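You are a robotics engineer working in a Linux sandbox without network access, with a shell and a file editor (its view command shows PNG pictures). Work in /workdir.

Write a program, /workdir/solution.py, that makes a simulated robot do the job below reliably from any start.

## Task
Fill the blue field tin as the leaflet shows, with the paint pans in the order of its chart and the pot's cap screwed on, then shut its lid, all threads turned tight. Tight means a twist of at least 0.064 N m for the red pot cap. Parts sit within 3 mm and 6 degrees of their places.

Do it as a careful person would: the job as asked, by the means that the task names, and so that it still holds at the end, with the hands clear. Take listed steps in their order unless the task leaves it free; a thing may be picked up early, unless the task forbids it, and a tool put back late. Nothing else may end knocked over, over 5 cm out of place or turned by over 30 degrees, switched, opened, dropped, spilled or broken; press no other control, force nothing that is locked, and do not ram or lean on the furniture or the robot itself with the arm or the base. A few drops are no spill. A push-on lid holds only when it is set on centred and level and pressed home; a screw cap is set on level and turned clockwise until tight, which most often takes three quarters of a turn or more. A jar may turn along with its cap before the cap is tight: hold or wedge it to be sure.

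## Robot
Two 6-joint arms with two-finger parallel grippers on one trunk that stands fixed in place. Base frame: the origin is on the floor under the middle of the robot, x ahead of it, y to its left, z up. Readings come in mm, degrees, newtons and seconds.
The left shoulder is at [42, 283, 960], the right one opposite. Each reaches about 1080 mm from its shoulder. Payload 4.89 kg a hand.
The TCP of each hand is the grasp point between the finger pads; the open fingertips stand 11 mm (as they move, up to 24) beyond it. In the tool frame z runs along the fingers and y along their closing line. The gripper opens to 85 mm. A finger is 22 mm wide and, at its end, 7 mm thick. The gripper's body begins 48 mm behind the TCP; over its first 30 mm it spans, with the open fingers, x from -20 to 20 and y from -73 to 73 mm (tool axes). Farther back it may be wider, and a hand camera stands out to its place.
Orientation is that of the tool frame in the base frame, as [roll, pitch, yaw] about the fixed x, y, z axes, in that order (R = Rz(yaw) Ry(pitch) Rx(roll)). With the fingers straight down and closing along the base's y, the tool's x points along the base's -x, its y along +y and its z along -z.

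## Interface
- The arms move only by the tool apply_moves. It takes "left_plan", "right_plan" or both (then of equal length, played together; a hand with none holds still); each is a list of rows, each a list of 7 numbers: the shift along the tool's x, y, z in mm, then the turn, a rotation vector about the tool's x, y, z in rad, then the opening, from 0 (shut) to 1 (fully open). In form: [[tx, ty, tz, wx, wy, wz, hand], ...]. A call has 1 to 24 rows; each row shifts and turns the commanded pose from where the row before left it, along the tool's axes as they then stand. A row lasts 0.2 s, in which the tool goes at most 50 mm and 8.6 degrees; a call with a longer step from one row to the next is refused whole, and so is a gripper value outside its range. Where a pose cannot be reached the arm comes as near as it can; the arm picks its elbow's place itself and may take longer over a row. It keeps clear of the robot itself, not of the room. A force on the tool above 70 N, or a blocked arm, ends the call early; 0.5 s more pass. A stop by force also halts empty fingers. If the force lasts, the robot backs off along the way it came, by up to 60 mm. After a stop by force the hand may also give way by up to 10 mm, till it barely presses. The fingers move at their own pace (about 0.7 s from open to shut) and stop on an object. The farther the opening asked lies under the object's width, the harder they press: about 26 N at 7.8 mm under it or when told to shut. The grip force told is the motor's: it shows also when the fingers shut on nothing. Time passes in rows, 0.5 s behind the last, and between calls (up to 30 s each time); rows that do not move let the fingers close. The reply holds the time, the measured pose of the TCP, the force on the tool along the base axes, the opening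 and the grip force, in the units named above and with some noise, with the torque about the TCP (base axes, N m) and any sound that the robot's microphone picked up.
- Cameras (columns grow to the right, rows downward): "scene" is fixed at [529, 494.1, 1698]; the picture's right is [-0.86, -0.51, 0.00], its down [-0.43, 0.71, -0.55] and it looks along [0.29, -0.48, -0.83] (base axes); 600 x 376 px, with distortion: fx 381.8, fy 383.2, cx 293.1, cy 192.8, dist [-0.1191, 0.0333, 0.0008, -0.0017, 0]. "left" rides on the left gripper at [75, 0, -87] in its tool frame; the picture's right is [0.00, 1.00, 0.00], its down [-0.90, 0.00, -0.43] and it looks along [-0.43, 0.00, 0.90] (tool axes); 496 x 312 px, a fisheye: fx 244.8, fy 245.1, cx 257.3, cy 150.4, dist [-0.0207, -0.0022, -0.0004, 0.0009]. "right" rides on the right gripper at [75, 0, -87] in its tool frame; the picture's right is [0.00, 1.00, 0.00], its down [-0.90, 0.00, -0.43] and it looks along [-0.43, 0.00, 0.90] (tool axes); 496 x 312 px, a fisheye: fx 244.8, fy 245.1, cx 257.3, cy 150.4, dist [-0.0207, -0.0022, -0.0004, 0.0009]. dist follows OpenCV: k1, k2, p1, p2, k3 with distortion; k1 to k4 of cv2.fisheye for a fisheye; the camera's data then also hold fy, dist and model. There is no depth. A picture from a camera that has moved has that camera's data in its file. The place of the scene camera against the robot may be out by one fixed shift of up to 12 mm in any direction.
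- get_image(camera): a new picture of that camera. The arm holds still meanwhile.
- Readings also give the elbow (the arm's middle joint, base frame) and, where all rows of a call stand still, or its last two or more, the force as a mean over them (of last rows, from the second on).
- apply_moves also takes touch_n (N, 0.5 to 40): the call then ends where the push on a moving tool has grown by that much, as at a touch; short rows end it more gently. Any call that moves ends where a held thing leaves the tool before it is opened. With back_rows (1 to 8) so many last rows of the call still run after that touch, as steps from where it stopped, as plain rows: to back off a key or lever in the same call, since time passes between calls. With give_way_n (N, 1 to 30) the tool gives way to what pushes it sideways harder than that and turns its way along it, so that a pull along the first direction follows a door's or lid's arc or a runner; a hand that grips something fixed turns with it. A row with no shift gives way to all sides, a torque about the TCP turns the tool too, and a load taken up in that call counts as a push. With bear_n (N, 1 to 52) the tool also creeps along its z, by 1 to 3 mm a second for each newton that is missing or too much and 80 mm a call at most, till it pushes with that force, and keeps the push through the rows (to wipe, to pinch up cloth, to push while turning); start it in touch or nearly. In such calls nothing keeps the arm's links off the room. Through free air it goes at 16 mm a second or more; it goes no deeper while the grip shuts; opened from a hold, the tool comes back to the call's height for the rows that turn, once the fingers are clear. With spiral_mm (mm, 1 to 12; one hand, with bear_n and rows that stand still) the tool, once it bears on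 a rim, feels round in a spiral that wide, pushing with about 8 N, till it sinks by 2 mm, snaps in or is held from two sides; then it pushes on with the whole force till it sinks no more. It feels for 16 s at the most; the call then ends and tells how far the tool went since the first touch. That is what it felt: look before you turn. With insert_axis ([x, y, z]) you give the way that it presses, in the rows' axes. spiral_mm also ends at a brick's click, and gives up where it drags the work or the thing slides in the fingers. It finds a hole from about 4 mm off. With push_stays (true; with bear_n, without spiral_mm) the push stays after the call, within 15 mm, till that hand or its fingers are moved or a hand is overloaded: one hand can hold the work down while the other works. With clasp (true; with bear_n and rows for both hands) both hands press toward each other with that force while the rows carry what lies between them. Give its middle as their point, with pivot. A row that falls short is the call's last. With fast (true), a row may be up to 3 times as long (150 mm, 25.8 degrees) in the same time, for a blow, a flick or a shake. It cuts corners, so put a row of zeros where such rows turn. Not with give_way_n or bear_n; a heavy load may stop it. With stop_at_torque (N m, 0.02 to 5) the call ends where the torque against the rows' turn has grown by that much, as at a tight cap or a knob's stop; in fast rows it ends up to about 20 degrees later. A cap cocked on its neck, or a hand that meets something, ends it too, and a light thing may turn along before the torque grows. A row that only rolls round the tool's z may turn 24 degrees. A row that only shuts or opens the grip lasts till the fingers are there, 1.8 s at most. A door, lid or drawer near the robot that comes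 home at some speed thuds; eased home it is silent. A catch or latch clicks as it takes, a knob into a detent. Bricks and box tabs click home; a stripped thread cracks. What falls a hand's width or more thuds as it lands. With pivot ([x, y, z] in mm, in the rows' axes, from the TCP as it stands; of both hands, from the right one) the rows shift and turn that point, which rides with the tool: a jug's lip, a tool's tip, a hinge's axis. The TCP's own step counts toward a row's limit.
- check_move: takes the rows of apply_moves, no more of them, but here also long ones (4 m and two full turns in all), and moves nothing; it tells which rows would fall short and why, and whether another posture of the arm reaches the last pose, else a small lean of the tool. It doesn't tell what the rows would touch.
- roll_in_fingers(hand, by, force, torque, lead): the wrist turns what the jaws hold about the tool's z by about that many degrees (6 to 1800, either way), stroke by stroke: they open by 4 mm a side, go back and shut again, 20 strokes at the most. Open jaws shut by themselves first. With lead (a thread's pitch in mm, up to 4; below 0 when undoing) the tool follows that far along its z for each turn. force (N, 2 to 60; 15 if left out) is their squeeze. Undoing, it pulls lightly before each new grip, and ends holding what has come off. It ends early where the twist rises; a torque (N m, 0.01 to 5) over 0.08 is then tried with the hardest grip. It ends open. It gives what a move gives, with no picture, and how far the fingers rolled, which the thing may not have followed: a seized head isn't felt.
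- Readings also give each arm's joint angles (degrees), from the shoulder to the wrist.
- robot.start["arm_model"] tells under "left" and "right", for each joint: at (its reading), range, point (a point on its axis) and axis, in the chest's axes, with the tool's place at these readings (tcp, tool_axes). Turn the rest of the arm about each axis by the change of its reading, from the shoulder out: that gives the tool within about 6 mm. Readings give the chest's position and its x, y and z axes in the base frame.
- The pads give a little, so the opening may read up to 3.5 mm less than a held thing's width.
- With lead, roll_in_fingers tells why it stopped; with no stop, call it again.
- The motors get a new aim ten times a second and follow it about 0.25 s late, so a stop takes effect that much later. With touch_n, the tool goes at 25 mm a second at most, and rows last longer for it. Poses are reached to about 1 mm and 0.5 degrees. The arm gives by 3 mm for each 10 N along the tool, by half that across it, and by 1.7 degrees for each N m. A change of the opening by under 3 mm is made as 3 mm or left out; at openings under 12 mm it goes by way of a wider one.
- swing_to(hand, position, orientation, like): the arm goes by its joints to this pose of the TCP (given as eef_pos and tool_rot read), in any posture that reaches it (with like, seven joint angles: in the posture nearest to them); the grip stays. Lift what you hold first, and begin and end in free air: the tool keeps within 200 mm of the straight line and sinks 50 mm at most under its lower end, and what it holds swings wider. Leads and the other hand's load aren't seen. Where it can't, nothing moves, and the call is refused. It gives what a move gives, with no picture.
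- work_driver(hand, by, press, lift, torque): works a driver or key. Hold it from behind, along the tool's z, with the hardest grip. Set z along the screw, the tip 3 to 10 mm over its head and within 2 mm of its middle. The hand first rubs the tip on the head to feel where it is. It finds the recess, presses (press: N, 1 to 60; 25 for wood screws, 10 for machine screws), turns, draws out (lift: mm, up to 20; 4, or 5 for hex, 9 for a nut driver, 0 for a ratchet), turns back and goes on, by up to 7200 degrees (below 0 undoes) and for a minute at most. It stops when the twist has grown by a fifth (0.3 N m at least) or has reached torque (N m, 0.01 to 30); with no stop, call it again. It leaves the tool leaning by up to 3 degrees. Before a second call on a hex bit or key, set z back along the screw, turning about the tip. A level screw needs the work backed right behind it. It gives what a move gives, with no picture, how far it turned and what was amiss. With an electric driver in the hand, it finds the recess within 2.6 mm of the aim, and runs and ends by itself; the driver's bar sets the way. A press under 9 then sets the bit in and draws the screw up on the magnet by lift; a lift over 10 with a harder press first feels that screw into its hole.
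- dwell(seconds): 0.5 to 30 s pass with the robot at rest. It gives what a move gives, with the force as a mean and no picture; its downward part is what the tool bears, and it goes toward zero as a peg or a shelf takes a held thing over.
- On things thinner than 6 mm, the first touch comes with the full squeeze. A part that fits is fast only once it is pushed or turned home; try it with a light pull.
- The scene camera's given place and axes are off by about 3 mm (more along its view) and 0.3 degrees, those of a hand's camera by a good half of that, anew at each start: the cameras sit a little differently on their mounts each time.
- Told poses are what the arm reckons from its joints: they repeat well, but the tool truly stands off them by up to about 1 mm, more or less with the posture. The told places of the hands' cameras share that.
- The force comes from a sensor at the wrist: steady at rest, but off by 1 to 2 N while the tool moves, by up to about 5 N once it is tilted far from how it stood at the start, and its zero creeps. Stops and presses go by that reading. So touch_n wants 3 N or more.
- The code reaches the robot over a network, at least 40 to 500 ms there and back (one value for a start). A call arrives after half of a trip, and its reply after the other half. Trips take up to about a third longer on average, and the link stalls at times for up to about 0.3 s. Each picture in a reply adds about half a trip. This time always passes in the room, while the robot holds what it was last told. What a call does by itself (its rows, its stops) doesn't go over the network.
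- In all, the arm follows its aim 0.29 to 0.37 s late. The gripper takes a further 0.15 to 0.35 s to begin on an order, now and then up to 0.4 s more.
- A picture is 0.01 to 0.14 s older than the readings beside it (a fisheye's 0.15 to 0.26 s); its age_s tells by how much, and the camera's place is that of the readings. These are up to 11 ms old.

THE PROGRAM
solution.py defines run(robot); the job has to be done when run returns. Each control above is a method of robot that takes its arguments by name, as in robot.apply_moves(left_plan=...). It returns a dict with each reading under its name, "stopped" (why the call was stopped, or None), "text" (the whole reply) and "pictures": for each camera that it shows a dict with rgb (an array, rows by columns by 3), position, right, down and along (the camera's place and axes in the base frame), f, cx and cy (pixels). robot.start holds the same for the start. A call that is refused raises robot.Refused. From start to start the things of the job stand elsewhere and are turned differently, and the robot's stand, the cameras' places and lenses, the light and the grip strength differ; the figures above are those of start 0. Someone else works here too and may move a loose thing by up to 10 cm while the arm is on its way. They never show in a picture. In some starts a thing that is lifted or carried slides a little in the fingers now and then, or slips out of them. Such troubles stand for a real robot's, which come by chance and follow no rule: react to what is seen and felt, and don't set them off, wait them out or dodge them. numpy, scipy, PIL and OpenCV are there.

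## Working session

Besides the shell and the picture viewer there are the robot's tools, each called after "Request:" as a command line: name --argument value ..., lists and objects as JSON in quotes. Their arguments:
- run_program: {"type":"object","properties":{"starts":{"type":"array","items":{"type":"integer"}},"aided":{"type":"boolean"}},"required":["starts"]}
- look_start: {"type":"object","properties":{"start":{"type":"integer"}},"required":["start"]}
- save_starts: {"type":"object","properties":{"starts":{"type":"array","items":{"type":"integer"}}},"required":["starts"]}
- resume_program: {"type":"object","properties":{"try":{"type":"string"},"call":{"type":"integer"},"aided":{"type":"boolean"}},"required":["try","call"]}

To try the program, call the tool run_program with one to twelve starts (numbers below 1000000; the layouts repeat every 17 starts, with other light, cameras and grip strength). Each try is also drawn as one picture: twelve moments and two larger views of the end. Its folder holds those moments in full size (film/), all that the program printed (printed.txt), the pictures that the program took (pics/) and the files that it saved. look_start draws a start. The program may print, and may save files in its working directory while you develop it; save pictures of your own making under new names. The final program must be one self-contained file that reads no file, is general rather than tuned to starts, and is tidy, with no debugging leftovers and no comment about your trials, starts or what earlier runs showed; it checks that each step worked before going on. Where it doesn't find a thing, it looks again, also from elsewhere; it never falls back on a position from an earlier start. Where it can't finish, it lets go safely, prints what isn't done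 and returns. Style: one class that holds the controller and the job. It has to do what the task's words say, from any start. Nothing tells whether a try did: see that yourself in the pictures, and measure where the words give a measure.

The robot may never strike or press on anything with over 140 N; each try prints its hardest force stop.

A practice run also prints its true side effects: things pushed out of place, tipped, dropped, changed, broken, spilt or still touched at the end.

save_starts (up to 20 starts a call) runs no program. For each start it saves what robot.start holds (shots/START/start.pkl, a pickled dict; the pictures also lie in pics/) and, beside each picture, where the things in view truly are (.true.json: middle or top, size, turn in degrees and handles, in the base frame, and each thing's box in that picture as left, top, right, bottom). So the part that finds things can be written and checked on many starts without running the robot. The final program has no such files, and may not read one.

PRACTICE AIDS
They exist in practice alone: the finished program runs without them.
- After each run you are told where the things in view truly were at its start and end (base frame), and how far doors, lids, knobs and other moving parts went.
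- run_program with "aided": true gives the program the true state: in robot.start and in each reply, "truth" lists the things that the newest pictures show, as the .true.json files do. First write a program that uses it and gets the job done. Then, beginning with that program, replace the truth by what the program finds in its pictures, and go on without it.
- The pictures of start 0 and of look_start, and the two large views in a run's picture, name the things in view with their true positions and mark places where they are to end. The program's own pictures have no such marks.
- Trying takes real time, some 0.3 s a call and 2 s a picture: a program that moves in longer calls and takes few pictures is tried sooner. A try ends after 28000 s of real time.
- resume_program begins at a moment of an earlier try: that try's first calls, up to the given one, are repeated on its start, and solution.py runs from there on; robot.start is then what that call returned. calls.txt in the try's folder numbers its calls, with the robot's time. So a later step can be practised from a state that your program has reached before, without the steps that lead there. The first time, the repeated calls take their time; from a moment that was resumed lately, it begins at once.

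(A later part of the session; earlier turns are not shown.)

```bash
cd /workdir && ls && wc -l src/*.py && cat src/core.py
```

```text
build.sh
my
pics
runs
shots
solution.py
src
start0
  684 src/core.py
   38 src/dev.py
   17 src/dev0.py
  765 src/job.py
   90 src/job0.py
 1594 total
import itertools
from types import SimpleNamespace

import cv2
import numpy as np
from scipy import ndimage
from scipy.optimize import linear_sum_assignment
from scipy.spatial.transform import Rotation

X, Y, Z = np.eye(3)


def turn(axis, degrees):
    return Rotation.from_rotvec(np.radians(degrees) * np.asarray(axis, float)).as_matrix()


def pose(position=(0, 0, 0), rotation=np.eye(3)):
    T = np.eye(4)
    T[:3, :3], T[:3, 3] = rotation, position
    return T


def inverse(T):
    return pose(-T[:3, 3] @ T[:3, :3], T[:3, :3].T)


def apply(T, points):
    return np.asarray(points, float) @ T[:3, :3].T + T[:3, 3]


def shifted(T, shift):
    return pose(T[:3, 3] + shift, T[:3, :3])


def unit(v):
    return v / (np.linalg.norm(v, axis=-1, keepdims=True) + 1e-12)


def twist(d):
    """The pose made of a shift (mm) and a rotation vector (degrees)."""
    return pose(d[:3], turn(d[3:], 1))


def untwist(T):
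    return np.r_[T[:3, 3], Rotation.from_matrix(T[:3, :3]).as_rotvec(degrees=True)]


def yaw_of(T):
    return np.degrees(np.arctan2(T[1, 0] - T[0, 1], T[0, 0] + T[1, 1]))


def tilt_of(T):
    return np.degrees(np.arccos(np.clip(T[2, 2], -1, 1)))


def rectangle(a, b, x=0, y=0):
    return np.array([[a, b], [-a, b], [-a, -b], [a, -b]], float) + [x, y]


def circle(r):
    t = np.radians(np.arange(0, 360, 10))
    return r * np.c_[np.cos(t), np.sin(t)]


def edge_rows(point, tangent, outward, face, other_face, colour):
    columns = [point, tangent, outward, face, other_face, colour]
    return np.hstack([np.broadcast_to(c, (len(point), np.shape(c)[-1])) for c in columns])


def loop(polygon, z, step, margin):
    points, tangents = [], []
    for a, b in zip(polygon, np.roll(polygon, -1, 0)):
        length = np.linalg.norm(b - a)
        n = max(1, int((length - 2 * margin) / step))
        for k in range(n):
            points.append([*((a + b) / 2 + unit(b - a) * step * (k - (n - 1) / 2)), z])
            tangents.append([*unit(b - a), 0])
    return np.array(points), np.array(tangents), np.cross(tangents, Z)


def patch(polygon, z, colour, step=2.0, margin=1.0):
    return edge_rows(*loop(polygon, z, step, margin), Z, 0 * Z, colour)


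def solid(polygon, z0, z1, colour, step=2.0, margin=1.0):
    rows = []
    for z, face in ((z0, -Z), (z1, Z)):
        point, tangent, out = loop(polygon, z, step, margin)
        rows.append(edge_rows(point, tangent, out + face, face, out, colour))
    sides = np.cross(unit(np.c_[np.roll(polygon, -1, 0) - polygon, np.zeros(len(polygon))]), Z)
    before = np.roll(sides, 1, 0)
    for z in np.arange(z0 + margin + step / 2, z1 - margin, step):
        rows.append(edge_rows(np.c_[polygon, np.full(len(polygon), z)], Z, sides + before, sides, before, colour))
    return np.vstack(rows)


def hollow(polygon, z0, z1, colour, step=2.0, margin=1.0):
    point, tangent, out = loop(polygon, z0, step, margin)
    return np.vstack([edge_rows(point, tangent, out, -out, 0 * Z, colour),
                      edge_rows(point + (z1 - z0) * Z, tangent, out, out, 0 * Z, colour)])


def placed(T, edges):
    moved = edges.copy()
    moved[:, :15] = (edges[:, :15].reshape(-1, 3) @ T[:3, :3].T).reshape(-1, 15)
    moved[:, :3] += T[:3, 3]
    return moved


WHITE = np.array([0, 0, 0, 1.0])
BRIGHT = np.array([1, 1, 1, 0]) / 3
YELLOW = np.array([0.5, 0.5, -1, 0])
RED = np.array([1, -0.5, -0.5, 0])
BLUE = np.array([-1, 0, 1.0, 0])


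def project(view, points):
    c = apply(inverse(view.camera), points)
    r = np.hypot(c[..., 0], c[..., 1]) + 1e-9
    t = np.arctan2(r, c[..., 2])
    bent = t * (1 + np.polyval([*view.dist[::-1], 0], t * t))
    return c[..., :2] * (bent / r)[..., None] * view.focal + view.centre


def sample(image, pixels):
    pixels = np.asarray(pixels, np.float32)
    return cv2.remap(image, pixels[..., 0], pixels[..., 1], cv2.INTER_LINEAR)


def hidden(points, eye, boxes, margin=1.0):
    """Tells for each point whether one of the boxes lies between it and the eye."""
    boxes = np.reshape(boxes, (-1, 15))
    axes, half = boxes[:, 3:12].reshape(-1, 3, 3), boxes[:, 12:] + margin
    start = np.einsum("bij,bj->bi", axes, eye - boxes[:, :3])
    way = ((points - eye) @ axes.reshape(-1, 3).T).reshape(*points.shape[:-1], len(boxes), 3) + 1e-9
    middle, span = -start / way, half / np.abs(way)
    return ((middle - span).max(-1) < np.minimum((middle + span).min(-1), 1)).any(-1)


def in_sight(view, points, blocks=()):
    pixels = project(view, points)
    return (sample(view.mask, np.atleast_3d(pixels.T).T).reshape(points.shape[:-1]) > 0.99) & ~hidden(
        points, view.camera[:3, 3], blocks)


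def match(view, edges, reach, blocks=()):
    """Looks across each visible edge point for the expected colour step, about `reach` pixels to each side."""
    point, tangent, outward, face, other = (edges[:, k:k + 3] for k in range(0, 15, 3))
    sight = view.camera[:3, 3] - point
    seen = (((face * sight).sum(1) > 0) != ((other * sight).sum(1) > 0)) & in_sight(view, point, blocks)
    if not seen.any():
        return np.zeros((0, 3)), np.zeros((0, 3)), np.zeros(0), np.zeros(0)
    point, sight = point[seen], sight[seen]
    normal = unit(np.cross(tangent[seen], sight))
    normal *= np.sign((normal * outward[seen]).sum(1))[:, None]
    pixel = np.linalg.norm(sight, axis=1) / view.focal[0]
    n = int(np.ceil(4 * reach)) + 2
    steps = np.arange(-n, n + 1) / 2
    ends = project(view, np.stack([point, point + normal * pixel[:, None]], 1))
    line = ends[:, :1] + steps[:, None] * (ends[:, 1:] - ends[:, :1])
    profile = (sample(view.image, line) * edges[seen, None, 15:]).sum(2)
    fall = profile[:, :-2] - profile[:, 2:]
    inner = fall[:, 1:-1]
    peak = (inner > fall[:, :-2]) & (inner >= fall[:, 2:])
    rating = np.sqrt(np.maximum(inner, 0)) * peak * np.exp(-0.5 * (steps[2:-2] / reach) ** 2)
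    k = rating.argmax(1)
    a, b, c = (fall[np.arange(len(k)), k + j] for j in range(3))
    offset = steps[2:-2][k] + 0.25 * np.clip((a - c) / np.minimum(a - 2 * b + c, -1e-6), -1, 1)
    trust = np.clip((b - 2.5) / 6, 0, 1) * (rating.max(1) > 0)
    return point, normal / pixel[:, None], offset, trust


def fit(edges, start, views, spread, reaches=(4, 3, 2, 1.5, 1, 1), blocks=(), axes=None):
    """Fits an edge model to pictures. `spread` tells how far each of the six coordinates may stray from `start`,
    along the given axes (the base's if none). The support is the share of the edges that is truly there."""
    frame = pose(start[:3, 3], np.eye(3) if axes is None else axes)
    T, local, stiff = frame, inverse(frame) @ start, 1 / np.square(spread)
    for reach in reaches:
        model = placed(T @ local, edges)
        point, normal, offset, trust = map(np.concatenate, zip(*(match(v, model, reach, blocks) for v in views)))
        if len(point) < 12:
            return SimpleNamespace(pose=start, support=0.0, evidence=-np.inf)
        point, normal = (point - T[:3, 3]) @ frame[:3, :3], normal @ frame[:3, :3]
        J = np.c_[normal, np.radians(np.cross(point, normal))]
        away = inverse(frame) @ T
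        d = robust_step(J, offset, trust, reach, stiff, untwist(away))
        T = frame @ pose(away[:3, 3] + d[:3], turn(d[3:], 1) @ away[:3, :3])
    good = trust * np.exp(-0.5 * ((offset - J @ d) / 0.8) ** 2)
    return SimpleNamespace(pose=T @ local, support=good.mean(), evidence=(good - 0.45).sum())


def box(x0, x1, y0, y1, z0, z1, T=np.eye(4)):
    low, high = np.array([x0, y0, z0], float), np.array([x1, y1, z1], float)
    return np.r_[apply(T, (low + high) / 2), T[:3, :3].T.ravel(), np.abs(high - low) / 2]


def moved_boxes(T, boxes):
    boxes = np.array(boxes, float).reshape(-1, 15)
    boxes[:, :12] = (boxes[:, :12].reshape(-1, 3) @ T[:3, :3].T).reshape(-1, 12)
    boxes[:, :3] += T[:3, 3]
    return boxes


def fingertip(width):
    return np.sqrt(57.15 ** 2 - ((width - 10) / 2) ** 2) - 32.7


def gripper_boxes(width):
    a, t = width / 2, fingertip(width)
    boxes = []
    for s in (1, -1):
        boxes += [box(-11, 11, s * a, s * (a + 7.3), t - 37.5, t),
                  box(-8, 8, s * (a + 7), s * (a + 13.5), t - 37.5, t - 6),
                  box(-15, 15, s * a, s * (a + 24), t - 56, t - 33),
                  box(-15, 15, s * a, s * (a + 34), t - 60, t - 41)]
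    return np.array(boxes + [box(-20, 20, -a - 40, a + 40, -60, t - 55), box(-20, 20, -73, 73, -85, -55),
                             box(-38, 38, -38, 38, -150, -70), box(-57, -30, -18, 18, -122, -82),
                             box(30, 99, -20, 20, -120, -78), box(-48, 48, -48, 48, -300, -140)])


def masked(view, boxes, mask, grow=2):
    mask = mask.copy()
    signs = np.array([s for s in itertools.product((-1, 0, 1), repeat=3)])
    for b in boxes:
        outline = project(view, b[:3] + (signs * b[12:]) @ b[3:12].reshape(3, 3))
        hull = cv2.convexHull(np.round(outline).astype(np.int32))
        cv2.fillConvexPoly(mask, hull, 0)
        cv2.polylines(mask, [hull], True, 0, 2 * grow + 1)
    return mask


def camera_pose(picture):
    axes = np.array([picture["right"], picture["down"], picture["along"]]).T
    return pose(picture["position"], Rotation.from_matrix(axes).as_matrix())


def make_view(picture, tool, width, error=np.eye(4)):
    rgb = np.asarray(picture["rgb"])
    told = camera_pose(picture)
    smooth = cv2.GaussianBlur(rgb.astype(np.float32), (0, 0), 0.6)
    view = SimpleNamespace(
        rgb=rgb, image=np.dstack([smooth, smooth.min(2)]), told=told, camera=told, tool=tool,
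        dist=np.array(picture["dist"]), focal=np.array([picture["f"], picture["fy"]]),
        centre=np.array([picture["cx"], picture["cy"]]))
    view.camera = tool @ error @ inverse(tool) @ told
    rows, columns = np.indices(rgb.shape[:2])
    view.frame = (np.hypot(columns - view.centre[0], rows - view.centre[1]) < view.focal[0]).astype(np.float32)
    view.frame[:3] = view.frame[-3:] = view.frame[:, :3] = view.frame[:, -3:] = 0
    view.mask = masked(view, moved_boxes(tool, gripper_boxes(width)[:8]), view.frame)
    return view


def gap(A, B):
    """A lower bound of the distance between two sets of boxes; below 0 where they overlap."""
    d = B[None, :, :3] - A[:, None, :3]
    Ra, Rb = A[:, 3:12].reshape(-1, 3, 3), B[:, 3:12].reshape(-1, 3, 3)
    C = np.abs(np.einsum("aik,bjk->abij", Ra, Rb))
    along_a = np.abs(np.einsum("aik,abk->abi", Ra, d)) - A[:, None, 12:] - np.einsum("abij,bj->abi", C, B[:, 12:])
    along_b = np.abs(np.einsum("bjk,abk->abj", Rb, d)) - B[None, :, 12:] - np.einsum("abij,ai->abj", C, A[:, 12:])
    return np.maximum(along_a.max(2), along_b.max(2)).min()


DOWN = np.diag([-1.0, 1.0, -1.0])


def downward(position, yaw=0.0):
    return pose(position, turn(Z, yaw) @ DOWN)


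def lean_and_yaw(T):
    z = T[:3, 2]
    lean = unit(np.cross(-Z, z)) * np.degrees(np.arccos(np.clip(-z[2], -1, 1)))
    return lean, yaw_of(turn(lean, -1) @ T[:3, :3] @ DOWN)


def between(A, B, step, degrees=8.0):
    (lean_a, yaw_a), (lean_b, yaw_b) = lean_and_yaw(A), lean_and_yaw(B)
    angle = np.linalg.norm(lean_b - lean_a) + abs(yaw_b - yaw_a)
    n = max(1, int(np.ceil(max(np.linalg.norm(B[:3, 3] - A[:3, 3]) / step, angle / degrees))))
    return [pose(A[:3, 3] + s * (B[:3, 3] - A[:3, 3]),
                 turn(lean_a + s * (lean_b - lean_a), 1) @ turn(Z, yaw_a + s * (yaw_b - yaw_a)) @ DOWN)
            for s in np.arange(1, n + 1) / n]


FLOOR, CELL_TOP, WALL_TOP = 4.0, 8.0, 13.5
HINGE = np.array([62.5, 0, 14.0])
LID_OPEN, LID_TOP, LID_JAWS = 118.0, 35.5, 48.0


def lid_pose(degrees):
    return pose(HINGE, turn(Y, degrees))


SWATCHES = [(x, 12.25 + 22.6 * (2.5 - k), 19.75) for x in (-93.9, -39.6) for k in range(6)]


def tin_edges():
    outside = solid(rectangle(61.3, 116.2), 0.8, WALL_TOP, -WHITE, 5, 8)
    chart = np.vstack([patch(rectangle(16.1, 9.5, x, y), z, -WHITE, 9, 1) for x, y, z in SWATCHES])
    chart[:, 9:12] *= -1
    return np.vstack([hollow(rectangle(58.4, 113.5), FLOOR, WALL_TOP, WHITE, 5, 8), outside[outside[:, 0] < 60],
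                      placed(lid_pose(LID_OPEN), chart)])


TIN_EDGES = tin_edges()


def grid(T, xs, ys, z):
    x, y = np.meshgrid(xs, ys, indexing="ij")
    return apply(T, np.stack([x, y, np.full(x.shape, z)], -1))


def seen_at(view, points, blocks=()):
    """The picture's colours at a grid of points, and which of the points are in sight."""
    return sample(view.image, project(view, points)), in_sight(view, points, blocks)


def find_tin(view, height):
    eye = view.camera[:3, 3]
    xs, ys = eye[0] + np.arange(-100, 500, 2.0), eye[1] + np.arange(-450, 450, 2.0)
    image, valid = seen_at(view, grid(np.eye(4), xs, ys, height))
    white = ndimage.gaussian_filter(image[..., 3], 1) * valid
    best = SimpleNamespace(pose=None, support=0.0)
    for level in np.percentile(white[valid], 98) * np.array([0.5, 0.6, 0.7, 0.8, 0.9]):
        labels, count = ndimage.label(ndimage.binary_opening(white > level))
        for k in np.flatnonzero(np.bincount(labels.ravel())[1:] > 1500) + 1:
            (i, j), (a, b), angle = cv2.minAreaRect(np.argwhere(labels == k).astype(np.float32))
            if a > b:
                a, b, angle = b, a, angle + 90
            scale = 113 / b
            if not (0.7 < scale < 1.4 and 45 < a * scale < 70):
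                continue
            middle = eye + scale * (np.array([xs[0] + 2 * i, ys[0] + 2 * j, height]) - eye)
            start = pose(middle - FLOOR * Z, turn(Z, (angle + 90) % 180 - 90))
            found = fit(TIN_EDGES, start, [view], [20, 20, 30, 0.01, 0.01, 10], (5, 4, 3, 2, 1.5, 1, 1))
            best = max(best, found, key=lambda f: f.support)
    return best


def calibrate(views, tin, height_known):
    """Finds the tin's pose and how the hand camera truly sits, from several views by that camera."""
    x = np.zeros(10)
    stiff = 1 / np.square([9, 9, 0.01 if height_known else 9, 3, 2, 2, 3 if height_known else 0.01, 0.2, 0.2, 0.2])
    for reach in (5, 4, 3, 2, 1.5, 1, 1, None):
        T, error = shifted(tin, x[:3]) @ pose(rotation=turn(Z, x[3])), twist(x[4:])
        for view in views:
            view.camera = view.tool @ error @ inverse(view.tool) @ view.told
        if reach is None:
            return T, error, float(np.mean(trust * np.exp(-0.5 * (offset / 0.7) ** 2)))
        found = []
        for view in views:
            point, normal, offset, trust = match(view, placed(T, TIN_EDGES), reach)
            in_tool = normal @ view.tool[:3, :3]
            found.append((np.c_[normal, np.radians(np.cross(point - T[:3, 3], normal)[:, 2]), -in_tool,
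                                -np.radians(np.cross(apply(inverse(view.tool), point), in_tool))], offset, trust))
        J, offset, trust = (np.concatenate(c) for c in zip(*found))
        x = x + robust_step(J, offset, trust, reach, stiff, x)


def robust_step(J, offset, trust, reach, stiff, away):
< truncated lines 376-411 >
...             alike=[pose(rotation=turn(Z, a)) for a in range(0, 360, 360 // (turns or 24))])


PAINT_EDGES = patch(rectangle(13.75, 8.25), 12.5, -WHITE)
KINDS = {
    "pan": make_kind((30, 19, 13), 2, (ON_SIDE, ON_END, UPSIDE_DOWN), 0.3, 15,
                     PAINT_EDGES, solid(rectangle(15.1, 9.6), 0.8, 13, WHITE)),
    "sponge": make_kind((32, 22, 16), 2, (ON_SIDE, ON_END), 1.5, 3,
                        solid(rectangle(15.9, 10.75), 1.0, 15.2, YELLOW, 2, 2)),
    "dish": make_kind((36, 36, 14), 0, (), 0.8, 12,
                      solid(circle(18.1), 0.8, 14, WHITE), patch(circle(15.3), 14, -WHITE)),
    "pot": make_kind((32, 32, 24), 4, (ON_SIDE,), 5.5, 15,
                     solid(rectangle(16.1, 16.1), 0.6, 15.6, BLUE, 2, 2), patch(circle(8.75), 24, -BRIGHT)),
    "cap": make_kind((28, 28, 12), 0, (ON_SIDE,), 2.0, 10, solid(circle(14), 0.3, 11.7, RED)),
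    "brush": make_kind((170, 11, 11), 1, (), 3.0, 10, brush_edges()),
}
MAT_THICKNESS = 8.0


def half_height(kind, rotation):
    half, up = KINDS[kind].size / 2, np.abs(rotation[2])
    return half @ up if KINDS[kind].turns else half[2] * up[2] + half[0] * np.hypot(*up[:2])


def mat_colour(view, mat, blocks):
    """The mat's colour in a view, which serves as that view's grey card; None if too little of it shows."""
    xs, ys = (np.arange(6 - h, h - 6, 6.0) for h in mat.half)
    points = grid(mat.pose, xs, ys, 0)
    image, valid = seen_at(view, points, blocks)
    valid &= np.linalg.norm(points - view.camera[:3, 3], axis=2) < 1.5 * (view.camera[2, 3] - mat.pose[2, 3])
    return np.percentile(image[valid], 60, axis=0)[:3] if valid.sum() > 40 else None


def tint(ratio):
    return np.linalg.norm(ratio - ratio.mean(-1, keepdims=True), axis=-1)


def find_mat(views, tin, blocks):
    """The middle of the mat's top and its half sizes."""
    xs, ys = np.arange(-250, 350, 2.0), np.arange(-600, 600, 2.0)
    points = grid(tin, xs, ys, 0)
    votes = np.zeros(points.shape[:2])
    for view in views:
        image, valid = seen_at(view, points, blocks)
        ratio = cv2.blur(image[..., :3], (3, 3)) / view.mat
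        like = (tint(ratio) < 0.09) & (np.abs(ratio.mean(2) - 1) < 0.33)
        votes += valid * (like - 0.5) / np.square(points - view.camera[:3, 3]).sum(2) ** 2
    labels, _ = ndimage.label(ndimage.binary_opening(votes > 0, np.ones((9, 9))))
    beside = np.unique(labels[np.abs(xs) < 50][:, np.abs(ys) < 200])
    cells = 2 * np.argwhere(np.isin(labels, beside[beside > 0])) + [xs[0], ys[0]]
    boxes = []
    for angle in np.arange(-15, 15, 0.5):
        low, high = np.percentile(cells @ turn(Z, angle)[:2, :2], [1, 99], axis=0)
        boxes.append((np.prod(high - low), angle, (low + high) / 2, (high - low) / 2))
    _, angle, middle, half = min(boxes, key=lambda b: b[0])
    rough = tin @ pose(rotation=turn(Z, angle)) @ pose([*middle, 0])
    rim, limits = patch(rectangle(*(half + [3, 6])), 0, BRIGHT, 6, 10), []
    for way in (X, Y, -X, -Y):
        side = placed(rough, rim[rim[:, 6:9] @ way > 0.9])
        found = [match(view, side, 8, blocks) for view in views]
        point, normal, offset, trust = map(np.concatenate, zip(*found))
        places = (apply(inverse(rough), point) @ way + offset / (normal @ rough[:3, :3] @ way))[trust > 0.9]
        limits.append(np.median(places) if len(places) > 8 else np.abs(way[:2]) @ half)
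    ahead, behind = np.reshape(limits, (2, 2))
    return SimpleNamespace(pose=rough @ pose([*(ahead - behind) / 2, 0]), half=(ahead + behind) / 2)


def over_edge(mat, points):
    """How far points lie outside the mat's outline (below 0 inside)."""
    return (np.abs(apply(inverse(mat.pose), points)[..., :2]) - mat.half).max(-1)


def on_level(view, points, z):
    """Where the lines of sight through the points meet the height z."""
    eye = view.camera[:3, 3]
    return eye + (points - eye) * ((z - eye[2]) / (points[..., 2] - eye[2]))[..., None]


def stand_out(view, mat, points, blocks):
    """Maps of the places where something stands out from the mat or from the dark table."""
    image, valid = seen_at(view, points, blocks)
    ratio = image[..., :3] / view.mat
    light, outside = ratio.mean(2), over_edge(mat, on_level(view, points, mat.pose[2, 3]))
    coloured = (tint(ratio) > 0.13) & (ratio.max(2) > 0.55)
    bare = valid & (outside < -4) & ~coloured & (np.abs(light - 1.05) < 0.2)
    ground = (cv2.GaussianBlur(light * bare, (0, 0), 20) + 1e-3) / (cv2.GaussianBlur(1.0 * bare, (0, 0), 20) + 1e-3)
    ridge = cv2.morphologyEx(light, cv2.MORPH_TOPHAT, np.ones((7, 7)))
    painted = coloured | ((outside < -4) & (light < 0.5))
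    bright = painted | (light > 1.1 * ground) | ((ridge > 0.1) & (light > 0.9))
    for found in (bright | ((outside > 4) & (light > 0.6)), bright, painted):
        found = ndimage.binary_fill_holes(ndimage.binary_closing(found & valid, np.ones((3, 3))))
        yield ndimage.binary_opening(found, np.ones((5, 5)))


def spot_of(view, points):
    """The middle, direction and size of a level patch of points."""
    middle, (a, b), angle = cv2.minAreaRect(points[:, :2].astype(np.float32))
    return SimpleNamespace(view=view, point=np.array([*middle, points[0, 2]]), yaw=angle + 90 * (a < b),
                           length=max(a, b), width=min(a, b))


def spots(view, mat, xs, ys, blocks):
    """The patches that may be parts."""
    points = grid(mat.pose, xs, ys, 6)
    for found in stand_out(view, mat, points, blocks):
        labels, count = ndimage.label(found)
        for k in range(1, count + 1):
            yield spot_of(view, points[labels == k])


def guesses(kind, spot, mat):
    """Poses in which a part could be lying at a spot: flat, toppled, or slanting over the mat's edge."""
    local = apply(inverse(mat.pose), spot.point)[:2]
    axis = np.argmax(np.abs(local) - mat.half)
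    outside, outward = over_edge(mat, spot.point), mat.pose[:3, axis] * np.sign(local[axis])
    levels = [0] if outside < 4 else [0, -MAT_THICKNESS] if outside < 10 else [-MAT_THICKNESS]
    upright = [turn(Z, spot.yaw + a) for a in range(0, 360 // (KINDS[kind].turns or 8), 45)]
    toppled = [turn(Z, spot.yaw + a) @ R for R in KINDS[kind].attitudes for a in range(0, 360, 90)]
    lying = list(itertools.product(upright + toppled, levels))
    if -10 < outside < 28:
        lying += [(turn(np.cross(Z, outward), a) @ R, -MAT_THICKNESS) for R in upright for a in (18, 36)]
    for R, level in lying:
        yield pose(on_level(spot.view, spot.point, mat.pose[2, 3] + level + half_height(kind, R)), R)


def brush_guesses(spot, mat):
    for yaw, back, level in itertools.product((0, 180), (0, 22, 32), (11.5, 5.5, -2.5)):
        R = turn(Z, spot.yaw + yaw)
        yield pose(on_level(spot.view, spot.point, mat.pose[2, 3] + level) - back * R[:, 0], R)


def new_spot(before, after):
    """The patch in which the tin's contents differ most between two records from the same places, or None."""
    xs, ys = np.arange(-66, 67, 1.0), np.arange(-120, 121, 1.0)
    points, changes = grid(after.tin, xs, ys, 16), []
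    for old, new in zip(before.views, after.views):
        (a, was_seen), (b, is_seen) = seen_at(old, grid(before.tin, xs, ys, 16)), seen_at(new, points)
        change, valid = (b - a)[..., :3] / np.median(a), was_seen & is_seen
        change -= (a[..., :3] / np.median(a)) * (np.median((b / (a + 1))[valid, :3], axis=0) - 1)
        changes.append(np.where(valid, ndimage.median_filter(np.abs(change).max(2), 7), np.inf))
    change = np.nan_to_num(np.min(changes, axis=0), posinf=0)
    labels, count = ndimage.label(ndimage.binary_closing(change > max(0.1, 0.3 * change.max()), np.ones((9, 9))))
    weights = ndimage.sum(change, labels, np.arange(count + 1))[1:]
    return spot_of(after.views[0], points[labels == weights.argmax() + 1]) if count and weights.max() > 12 else None


def fallen_guesses(kind, spot):
    """Poses in which a part could be lying at a spot in the tin, where it may lean on anything."""
    if kind == "brush":
        return [pose(spot.point, turn(Z, spot.yaw + yaw)) @ pose([along, 0, up])
                for yaw in (0, 180) for along in range(-40, 41, 8) for up in (0, 6)]
    turns = [turn(Z, yaw) @ turn(axis, tilt) for yaw in range(0, 360, 30) for axis in (X, Y) for tilt in range(0, 181, 30)
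             if axis is X or tilt % 180 and KINDS[kind].turns == 2]
    return [pose(spot.point + shift, R) for R in turns for shift in itertools.product((-6, 0, 6), repeat=3)]


def colour_at(view, points, normal, blocks=()):
    """The colour of a small flat area relative to the mat's, and a weight for how well the view shows it."""
    sight = view.camera[:3, 3] - points.mean((0, 1))
    image, valid = seen_at(view, points, blocks)
    if view.mat is None or valid.mean() < 0.6:
        return np.zeros(3), 0.0
    weight = max(0, unit(sight) @ normal - 0.3) * (150 / np.linalg.norm(sight)) ** 2
    return np.median(image[valid][:, :3], axis=0) / view.mat, weight


def face_colour(T, z, facing, views, blocks=()):
    """The colour round the point z on the z axis of T, or None where no view shows it."""
    points = grid(T, np.linspace(-6, 6, 5), np.linspace(-4, 4, 5), z)
    colours, weights = zip(*(colour_at(view, points, facing * T[:3, 2], blocks) for view in views))
    return np.average(colours, axis=0, weights=weights) if sum(weights) > 0.03 else None


def paint_of(T, views, blocks):
    """The colour of a pan's paint; None where it is turned away from the light or not in view."""
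    return face_colour(T, 6, 1, views, blocks) if tilt_of(T) < 48 else None


def colour_gap(paint, swatch):
    """How unlike a pan's paint is to a swatch of the chart; paint shines a little."""
    if paint is None:
        return 2.5
    swatch = swatch + 0.09
    return np.hypot(np.linalg.norm(unit(paint) - unit(swatch)) / 0.07, np.log(paint.sum() / swatch.sum()) / 0.2)


def recognise(kind, starts, views, blocks, freedom=1):
    """The best fit of a kind of part from among several rough poses; `freedom` loosens their height and tilt."""
    edges = KINDS[kind].edges

    def rated(found):
        if tilt_of(found.pose) > 60:
            found.evidence -= 5
            base = face_colour(found.pose, -6, -1, views, blocks) if kind == "pan" else None
            if base is not None and (tint(base) > 0.15 or base.mean() < 0.8):
                found.evidence -= 40
        return found

    rough = [rated(fit(edges, T, views, [4, 4, freedom, 3 * freedom, 3 * freedom, 12], (4, 2.5, 1.5), blocks))
             for T in starts]
    rough.sort(key=lambda f: f.evidence)
    found = max((rated(fit(edges, f.pose, views, [3, 3, 2, 5, 5, 8], (2, 1.5, 1, 1), blocks)) for f in rough[-3:]),
                key=lambda f: f.evidence)
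    found.kind, found.paint = kind, paint_of(found.pose, views, blocks)
    return found


def rests(kind, T, mat):
    """The ways in which a part at about this pose can be lying: each a pose, and whether that is flat."""
    R, outside = T[:3, :3], over_edge(mat, T[:3, 3])
    up = np.argmax(np.abs(R[2]))
    up = R[:, up] * np.sign(R[2, up])
    slant = np.degrees(np.arccos(min(1, up[2])))
    level = turn(unit(np.cross(up, Z)), slant) @ R
    corners = np.array(list(itertools.product((-0.5, 0.5), repeat=3))) * KINDS[kind].size
    overlap = -over_edge(mat, apply(T, corners)).min()
    for rotation, ground, possible in ((level, 0, slant < 25 and outside < 5),
                                       (level, -MAT_THICKNESS, slant < 25 and outside > 5 and overlap < 8),
                                       (R, -MAT_THICKNESS, slant > 5 and outside > -3 and overlap > -2)):
        if possible:
            yield pose([*T[:2, 3], mat.pose[2, 3] + ground + half_height(kind, rotation)], rotation), rotation is level


def leaflet_boxes(views, mat, blocks):
    """Boxes for the leaflet, where its white foot shows on the slope behind the mat."""
    slope = mat.pose @ pose([mat.half[0] + 16, 0, -MAT_THICKNESS], turn(Y, -52))
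    ys = np.arange(-600, 600, 10.0)
    points = grid(slope, np.arange(4, 20, 3.0), ys, 0)
    white = np.zeros(len(ys), bool)
    for view in views:
        image, valid = seen_at(view, points, blocks)
        white |= (valid & (image[..., 3] > view.mat.mean())).mean(0) > 0.7
    ys = ys[ndimage.binary_opening(white, np.ones(5))]
    return [box(-5, 320, ys.min() - 40, ys.max() + 40, -60, 5, slope)] if len(ys) else []


def tin_boxes():
    walls = [box(58.4 * s, 61.3 * s, -116.2, 116.2, 0, WALL_TOP) for s in (1, -1)]
    walls += [box(-61.3, 61.3, 113.5 * s, 116.2 * s, 0, WALL_TOP) for s in (1, -1)]
    cradles = [box(-9.5, 9.5, y - 2.5, y + 2.5, 0, 23.5) for y in (61.9, -38.3)]
    return np.array([box(-59, 59, -114, 114, 0, CELL_TOP), *walls, *cradles, *lid_boxes(lid_pose(LID_OPEN))])


TIN_BOXES = tin_boxes()
POT_PLACE = (29, -87.3)
THREAD = 4.0


def make_slots():
    """The places in the tin, in the leaflet's order."""
    def slot(name, kind, x, y, bottom=FLOOR, yaw=0):
        return SimpleNamespace(name=name, kind=kind, thing=None, swatch=None,
                               pose=pose([x, y, bottom + KINDS[kind].size[2] / 2], turn(Z, yaw)))

    pans = [slot(f"paint pan {k + 1}", "pan", 27.05 if k < 6 else -27.05, 12.15 + 22.62 * (2.5 - k % 6))
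            for k in range(12)]
    return pans + [slot("sponge", "sponge", -30, 98.7), slot("dish", "dish", -29.6, -87.3),
                   slot("pot", "pot", *POT_PLACE), slot("cap", "cap", *POT_PLACE, 24.5),
                   slot("brush", "brush", 0, 12, 14.8, 90)]


def grasps(kind, crosswise):
    """Ways to hold a part: a cost, the tool's pose in the part's frame and the width between the fingers."""
    k = KINDS[kind]
    axes = [1] if kind == "brush" else [0, 1] if crosswise and k.turns == 2 else [0]
    shifts = (0, 4, -4, 8, -8, 10, -10) if k.turns else (0,)
    for axis, flip, lean, shift, depth in itertools.product(
            axes, (0, 180) if kind == "brush" else (0,), range(-180, 180, 10), shifts, (0, -2, 2)):
        width = k.size[axis]
        tips = pose(-k.reach_down * Z, turn(Z, 90 - 90 * axis + flip) @ turn(Y, lean) @ DOWN)
        yield 0.3 * abs(shift) + abs(depth), tips @ pose([shift, 0, depth - fingertip(width)]), width


def lean_of(T):
    return np.degrees(np.arccos(np.clip(-T[2, 2], -1, 1)))


def backed_off(T, distance):
    return shifted(T, -distance * T[:3, 2])


def lid_hold(degrees, side):
    """The hand's pose in the tin's frame with the lid's edge between the jaws. The upper finger draws the lid on while
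    it stands by itself; lower down it rests on the lower finger and at last slides off its tip."""
    drawn = np.interp(degrees, (55, 65), (0, 1))
    depth = np.interp(degrees, (1.5, 8, 22, 55, 65), (1, 9, 20, 20, 14))
    R = turn(Y, -np.interp(degrees, (10, 70), (55, 24))) @ turn(Z, 90 * side) @ DOWN
    edge = apply(lid_pose(degrees), [-124, 60 * side, 22.5 * drawn])
    return pose(edge - R @ [0, side * LID_JAWS * (0.5 - drawn), fingertip(LID_JAWS) - depth], R)
```

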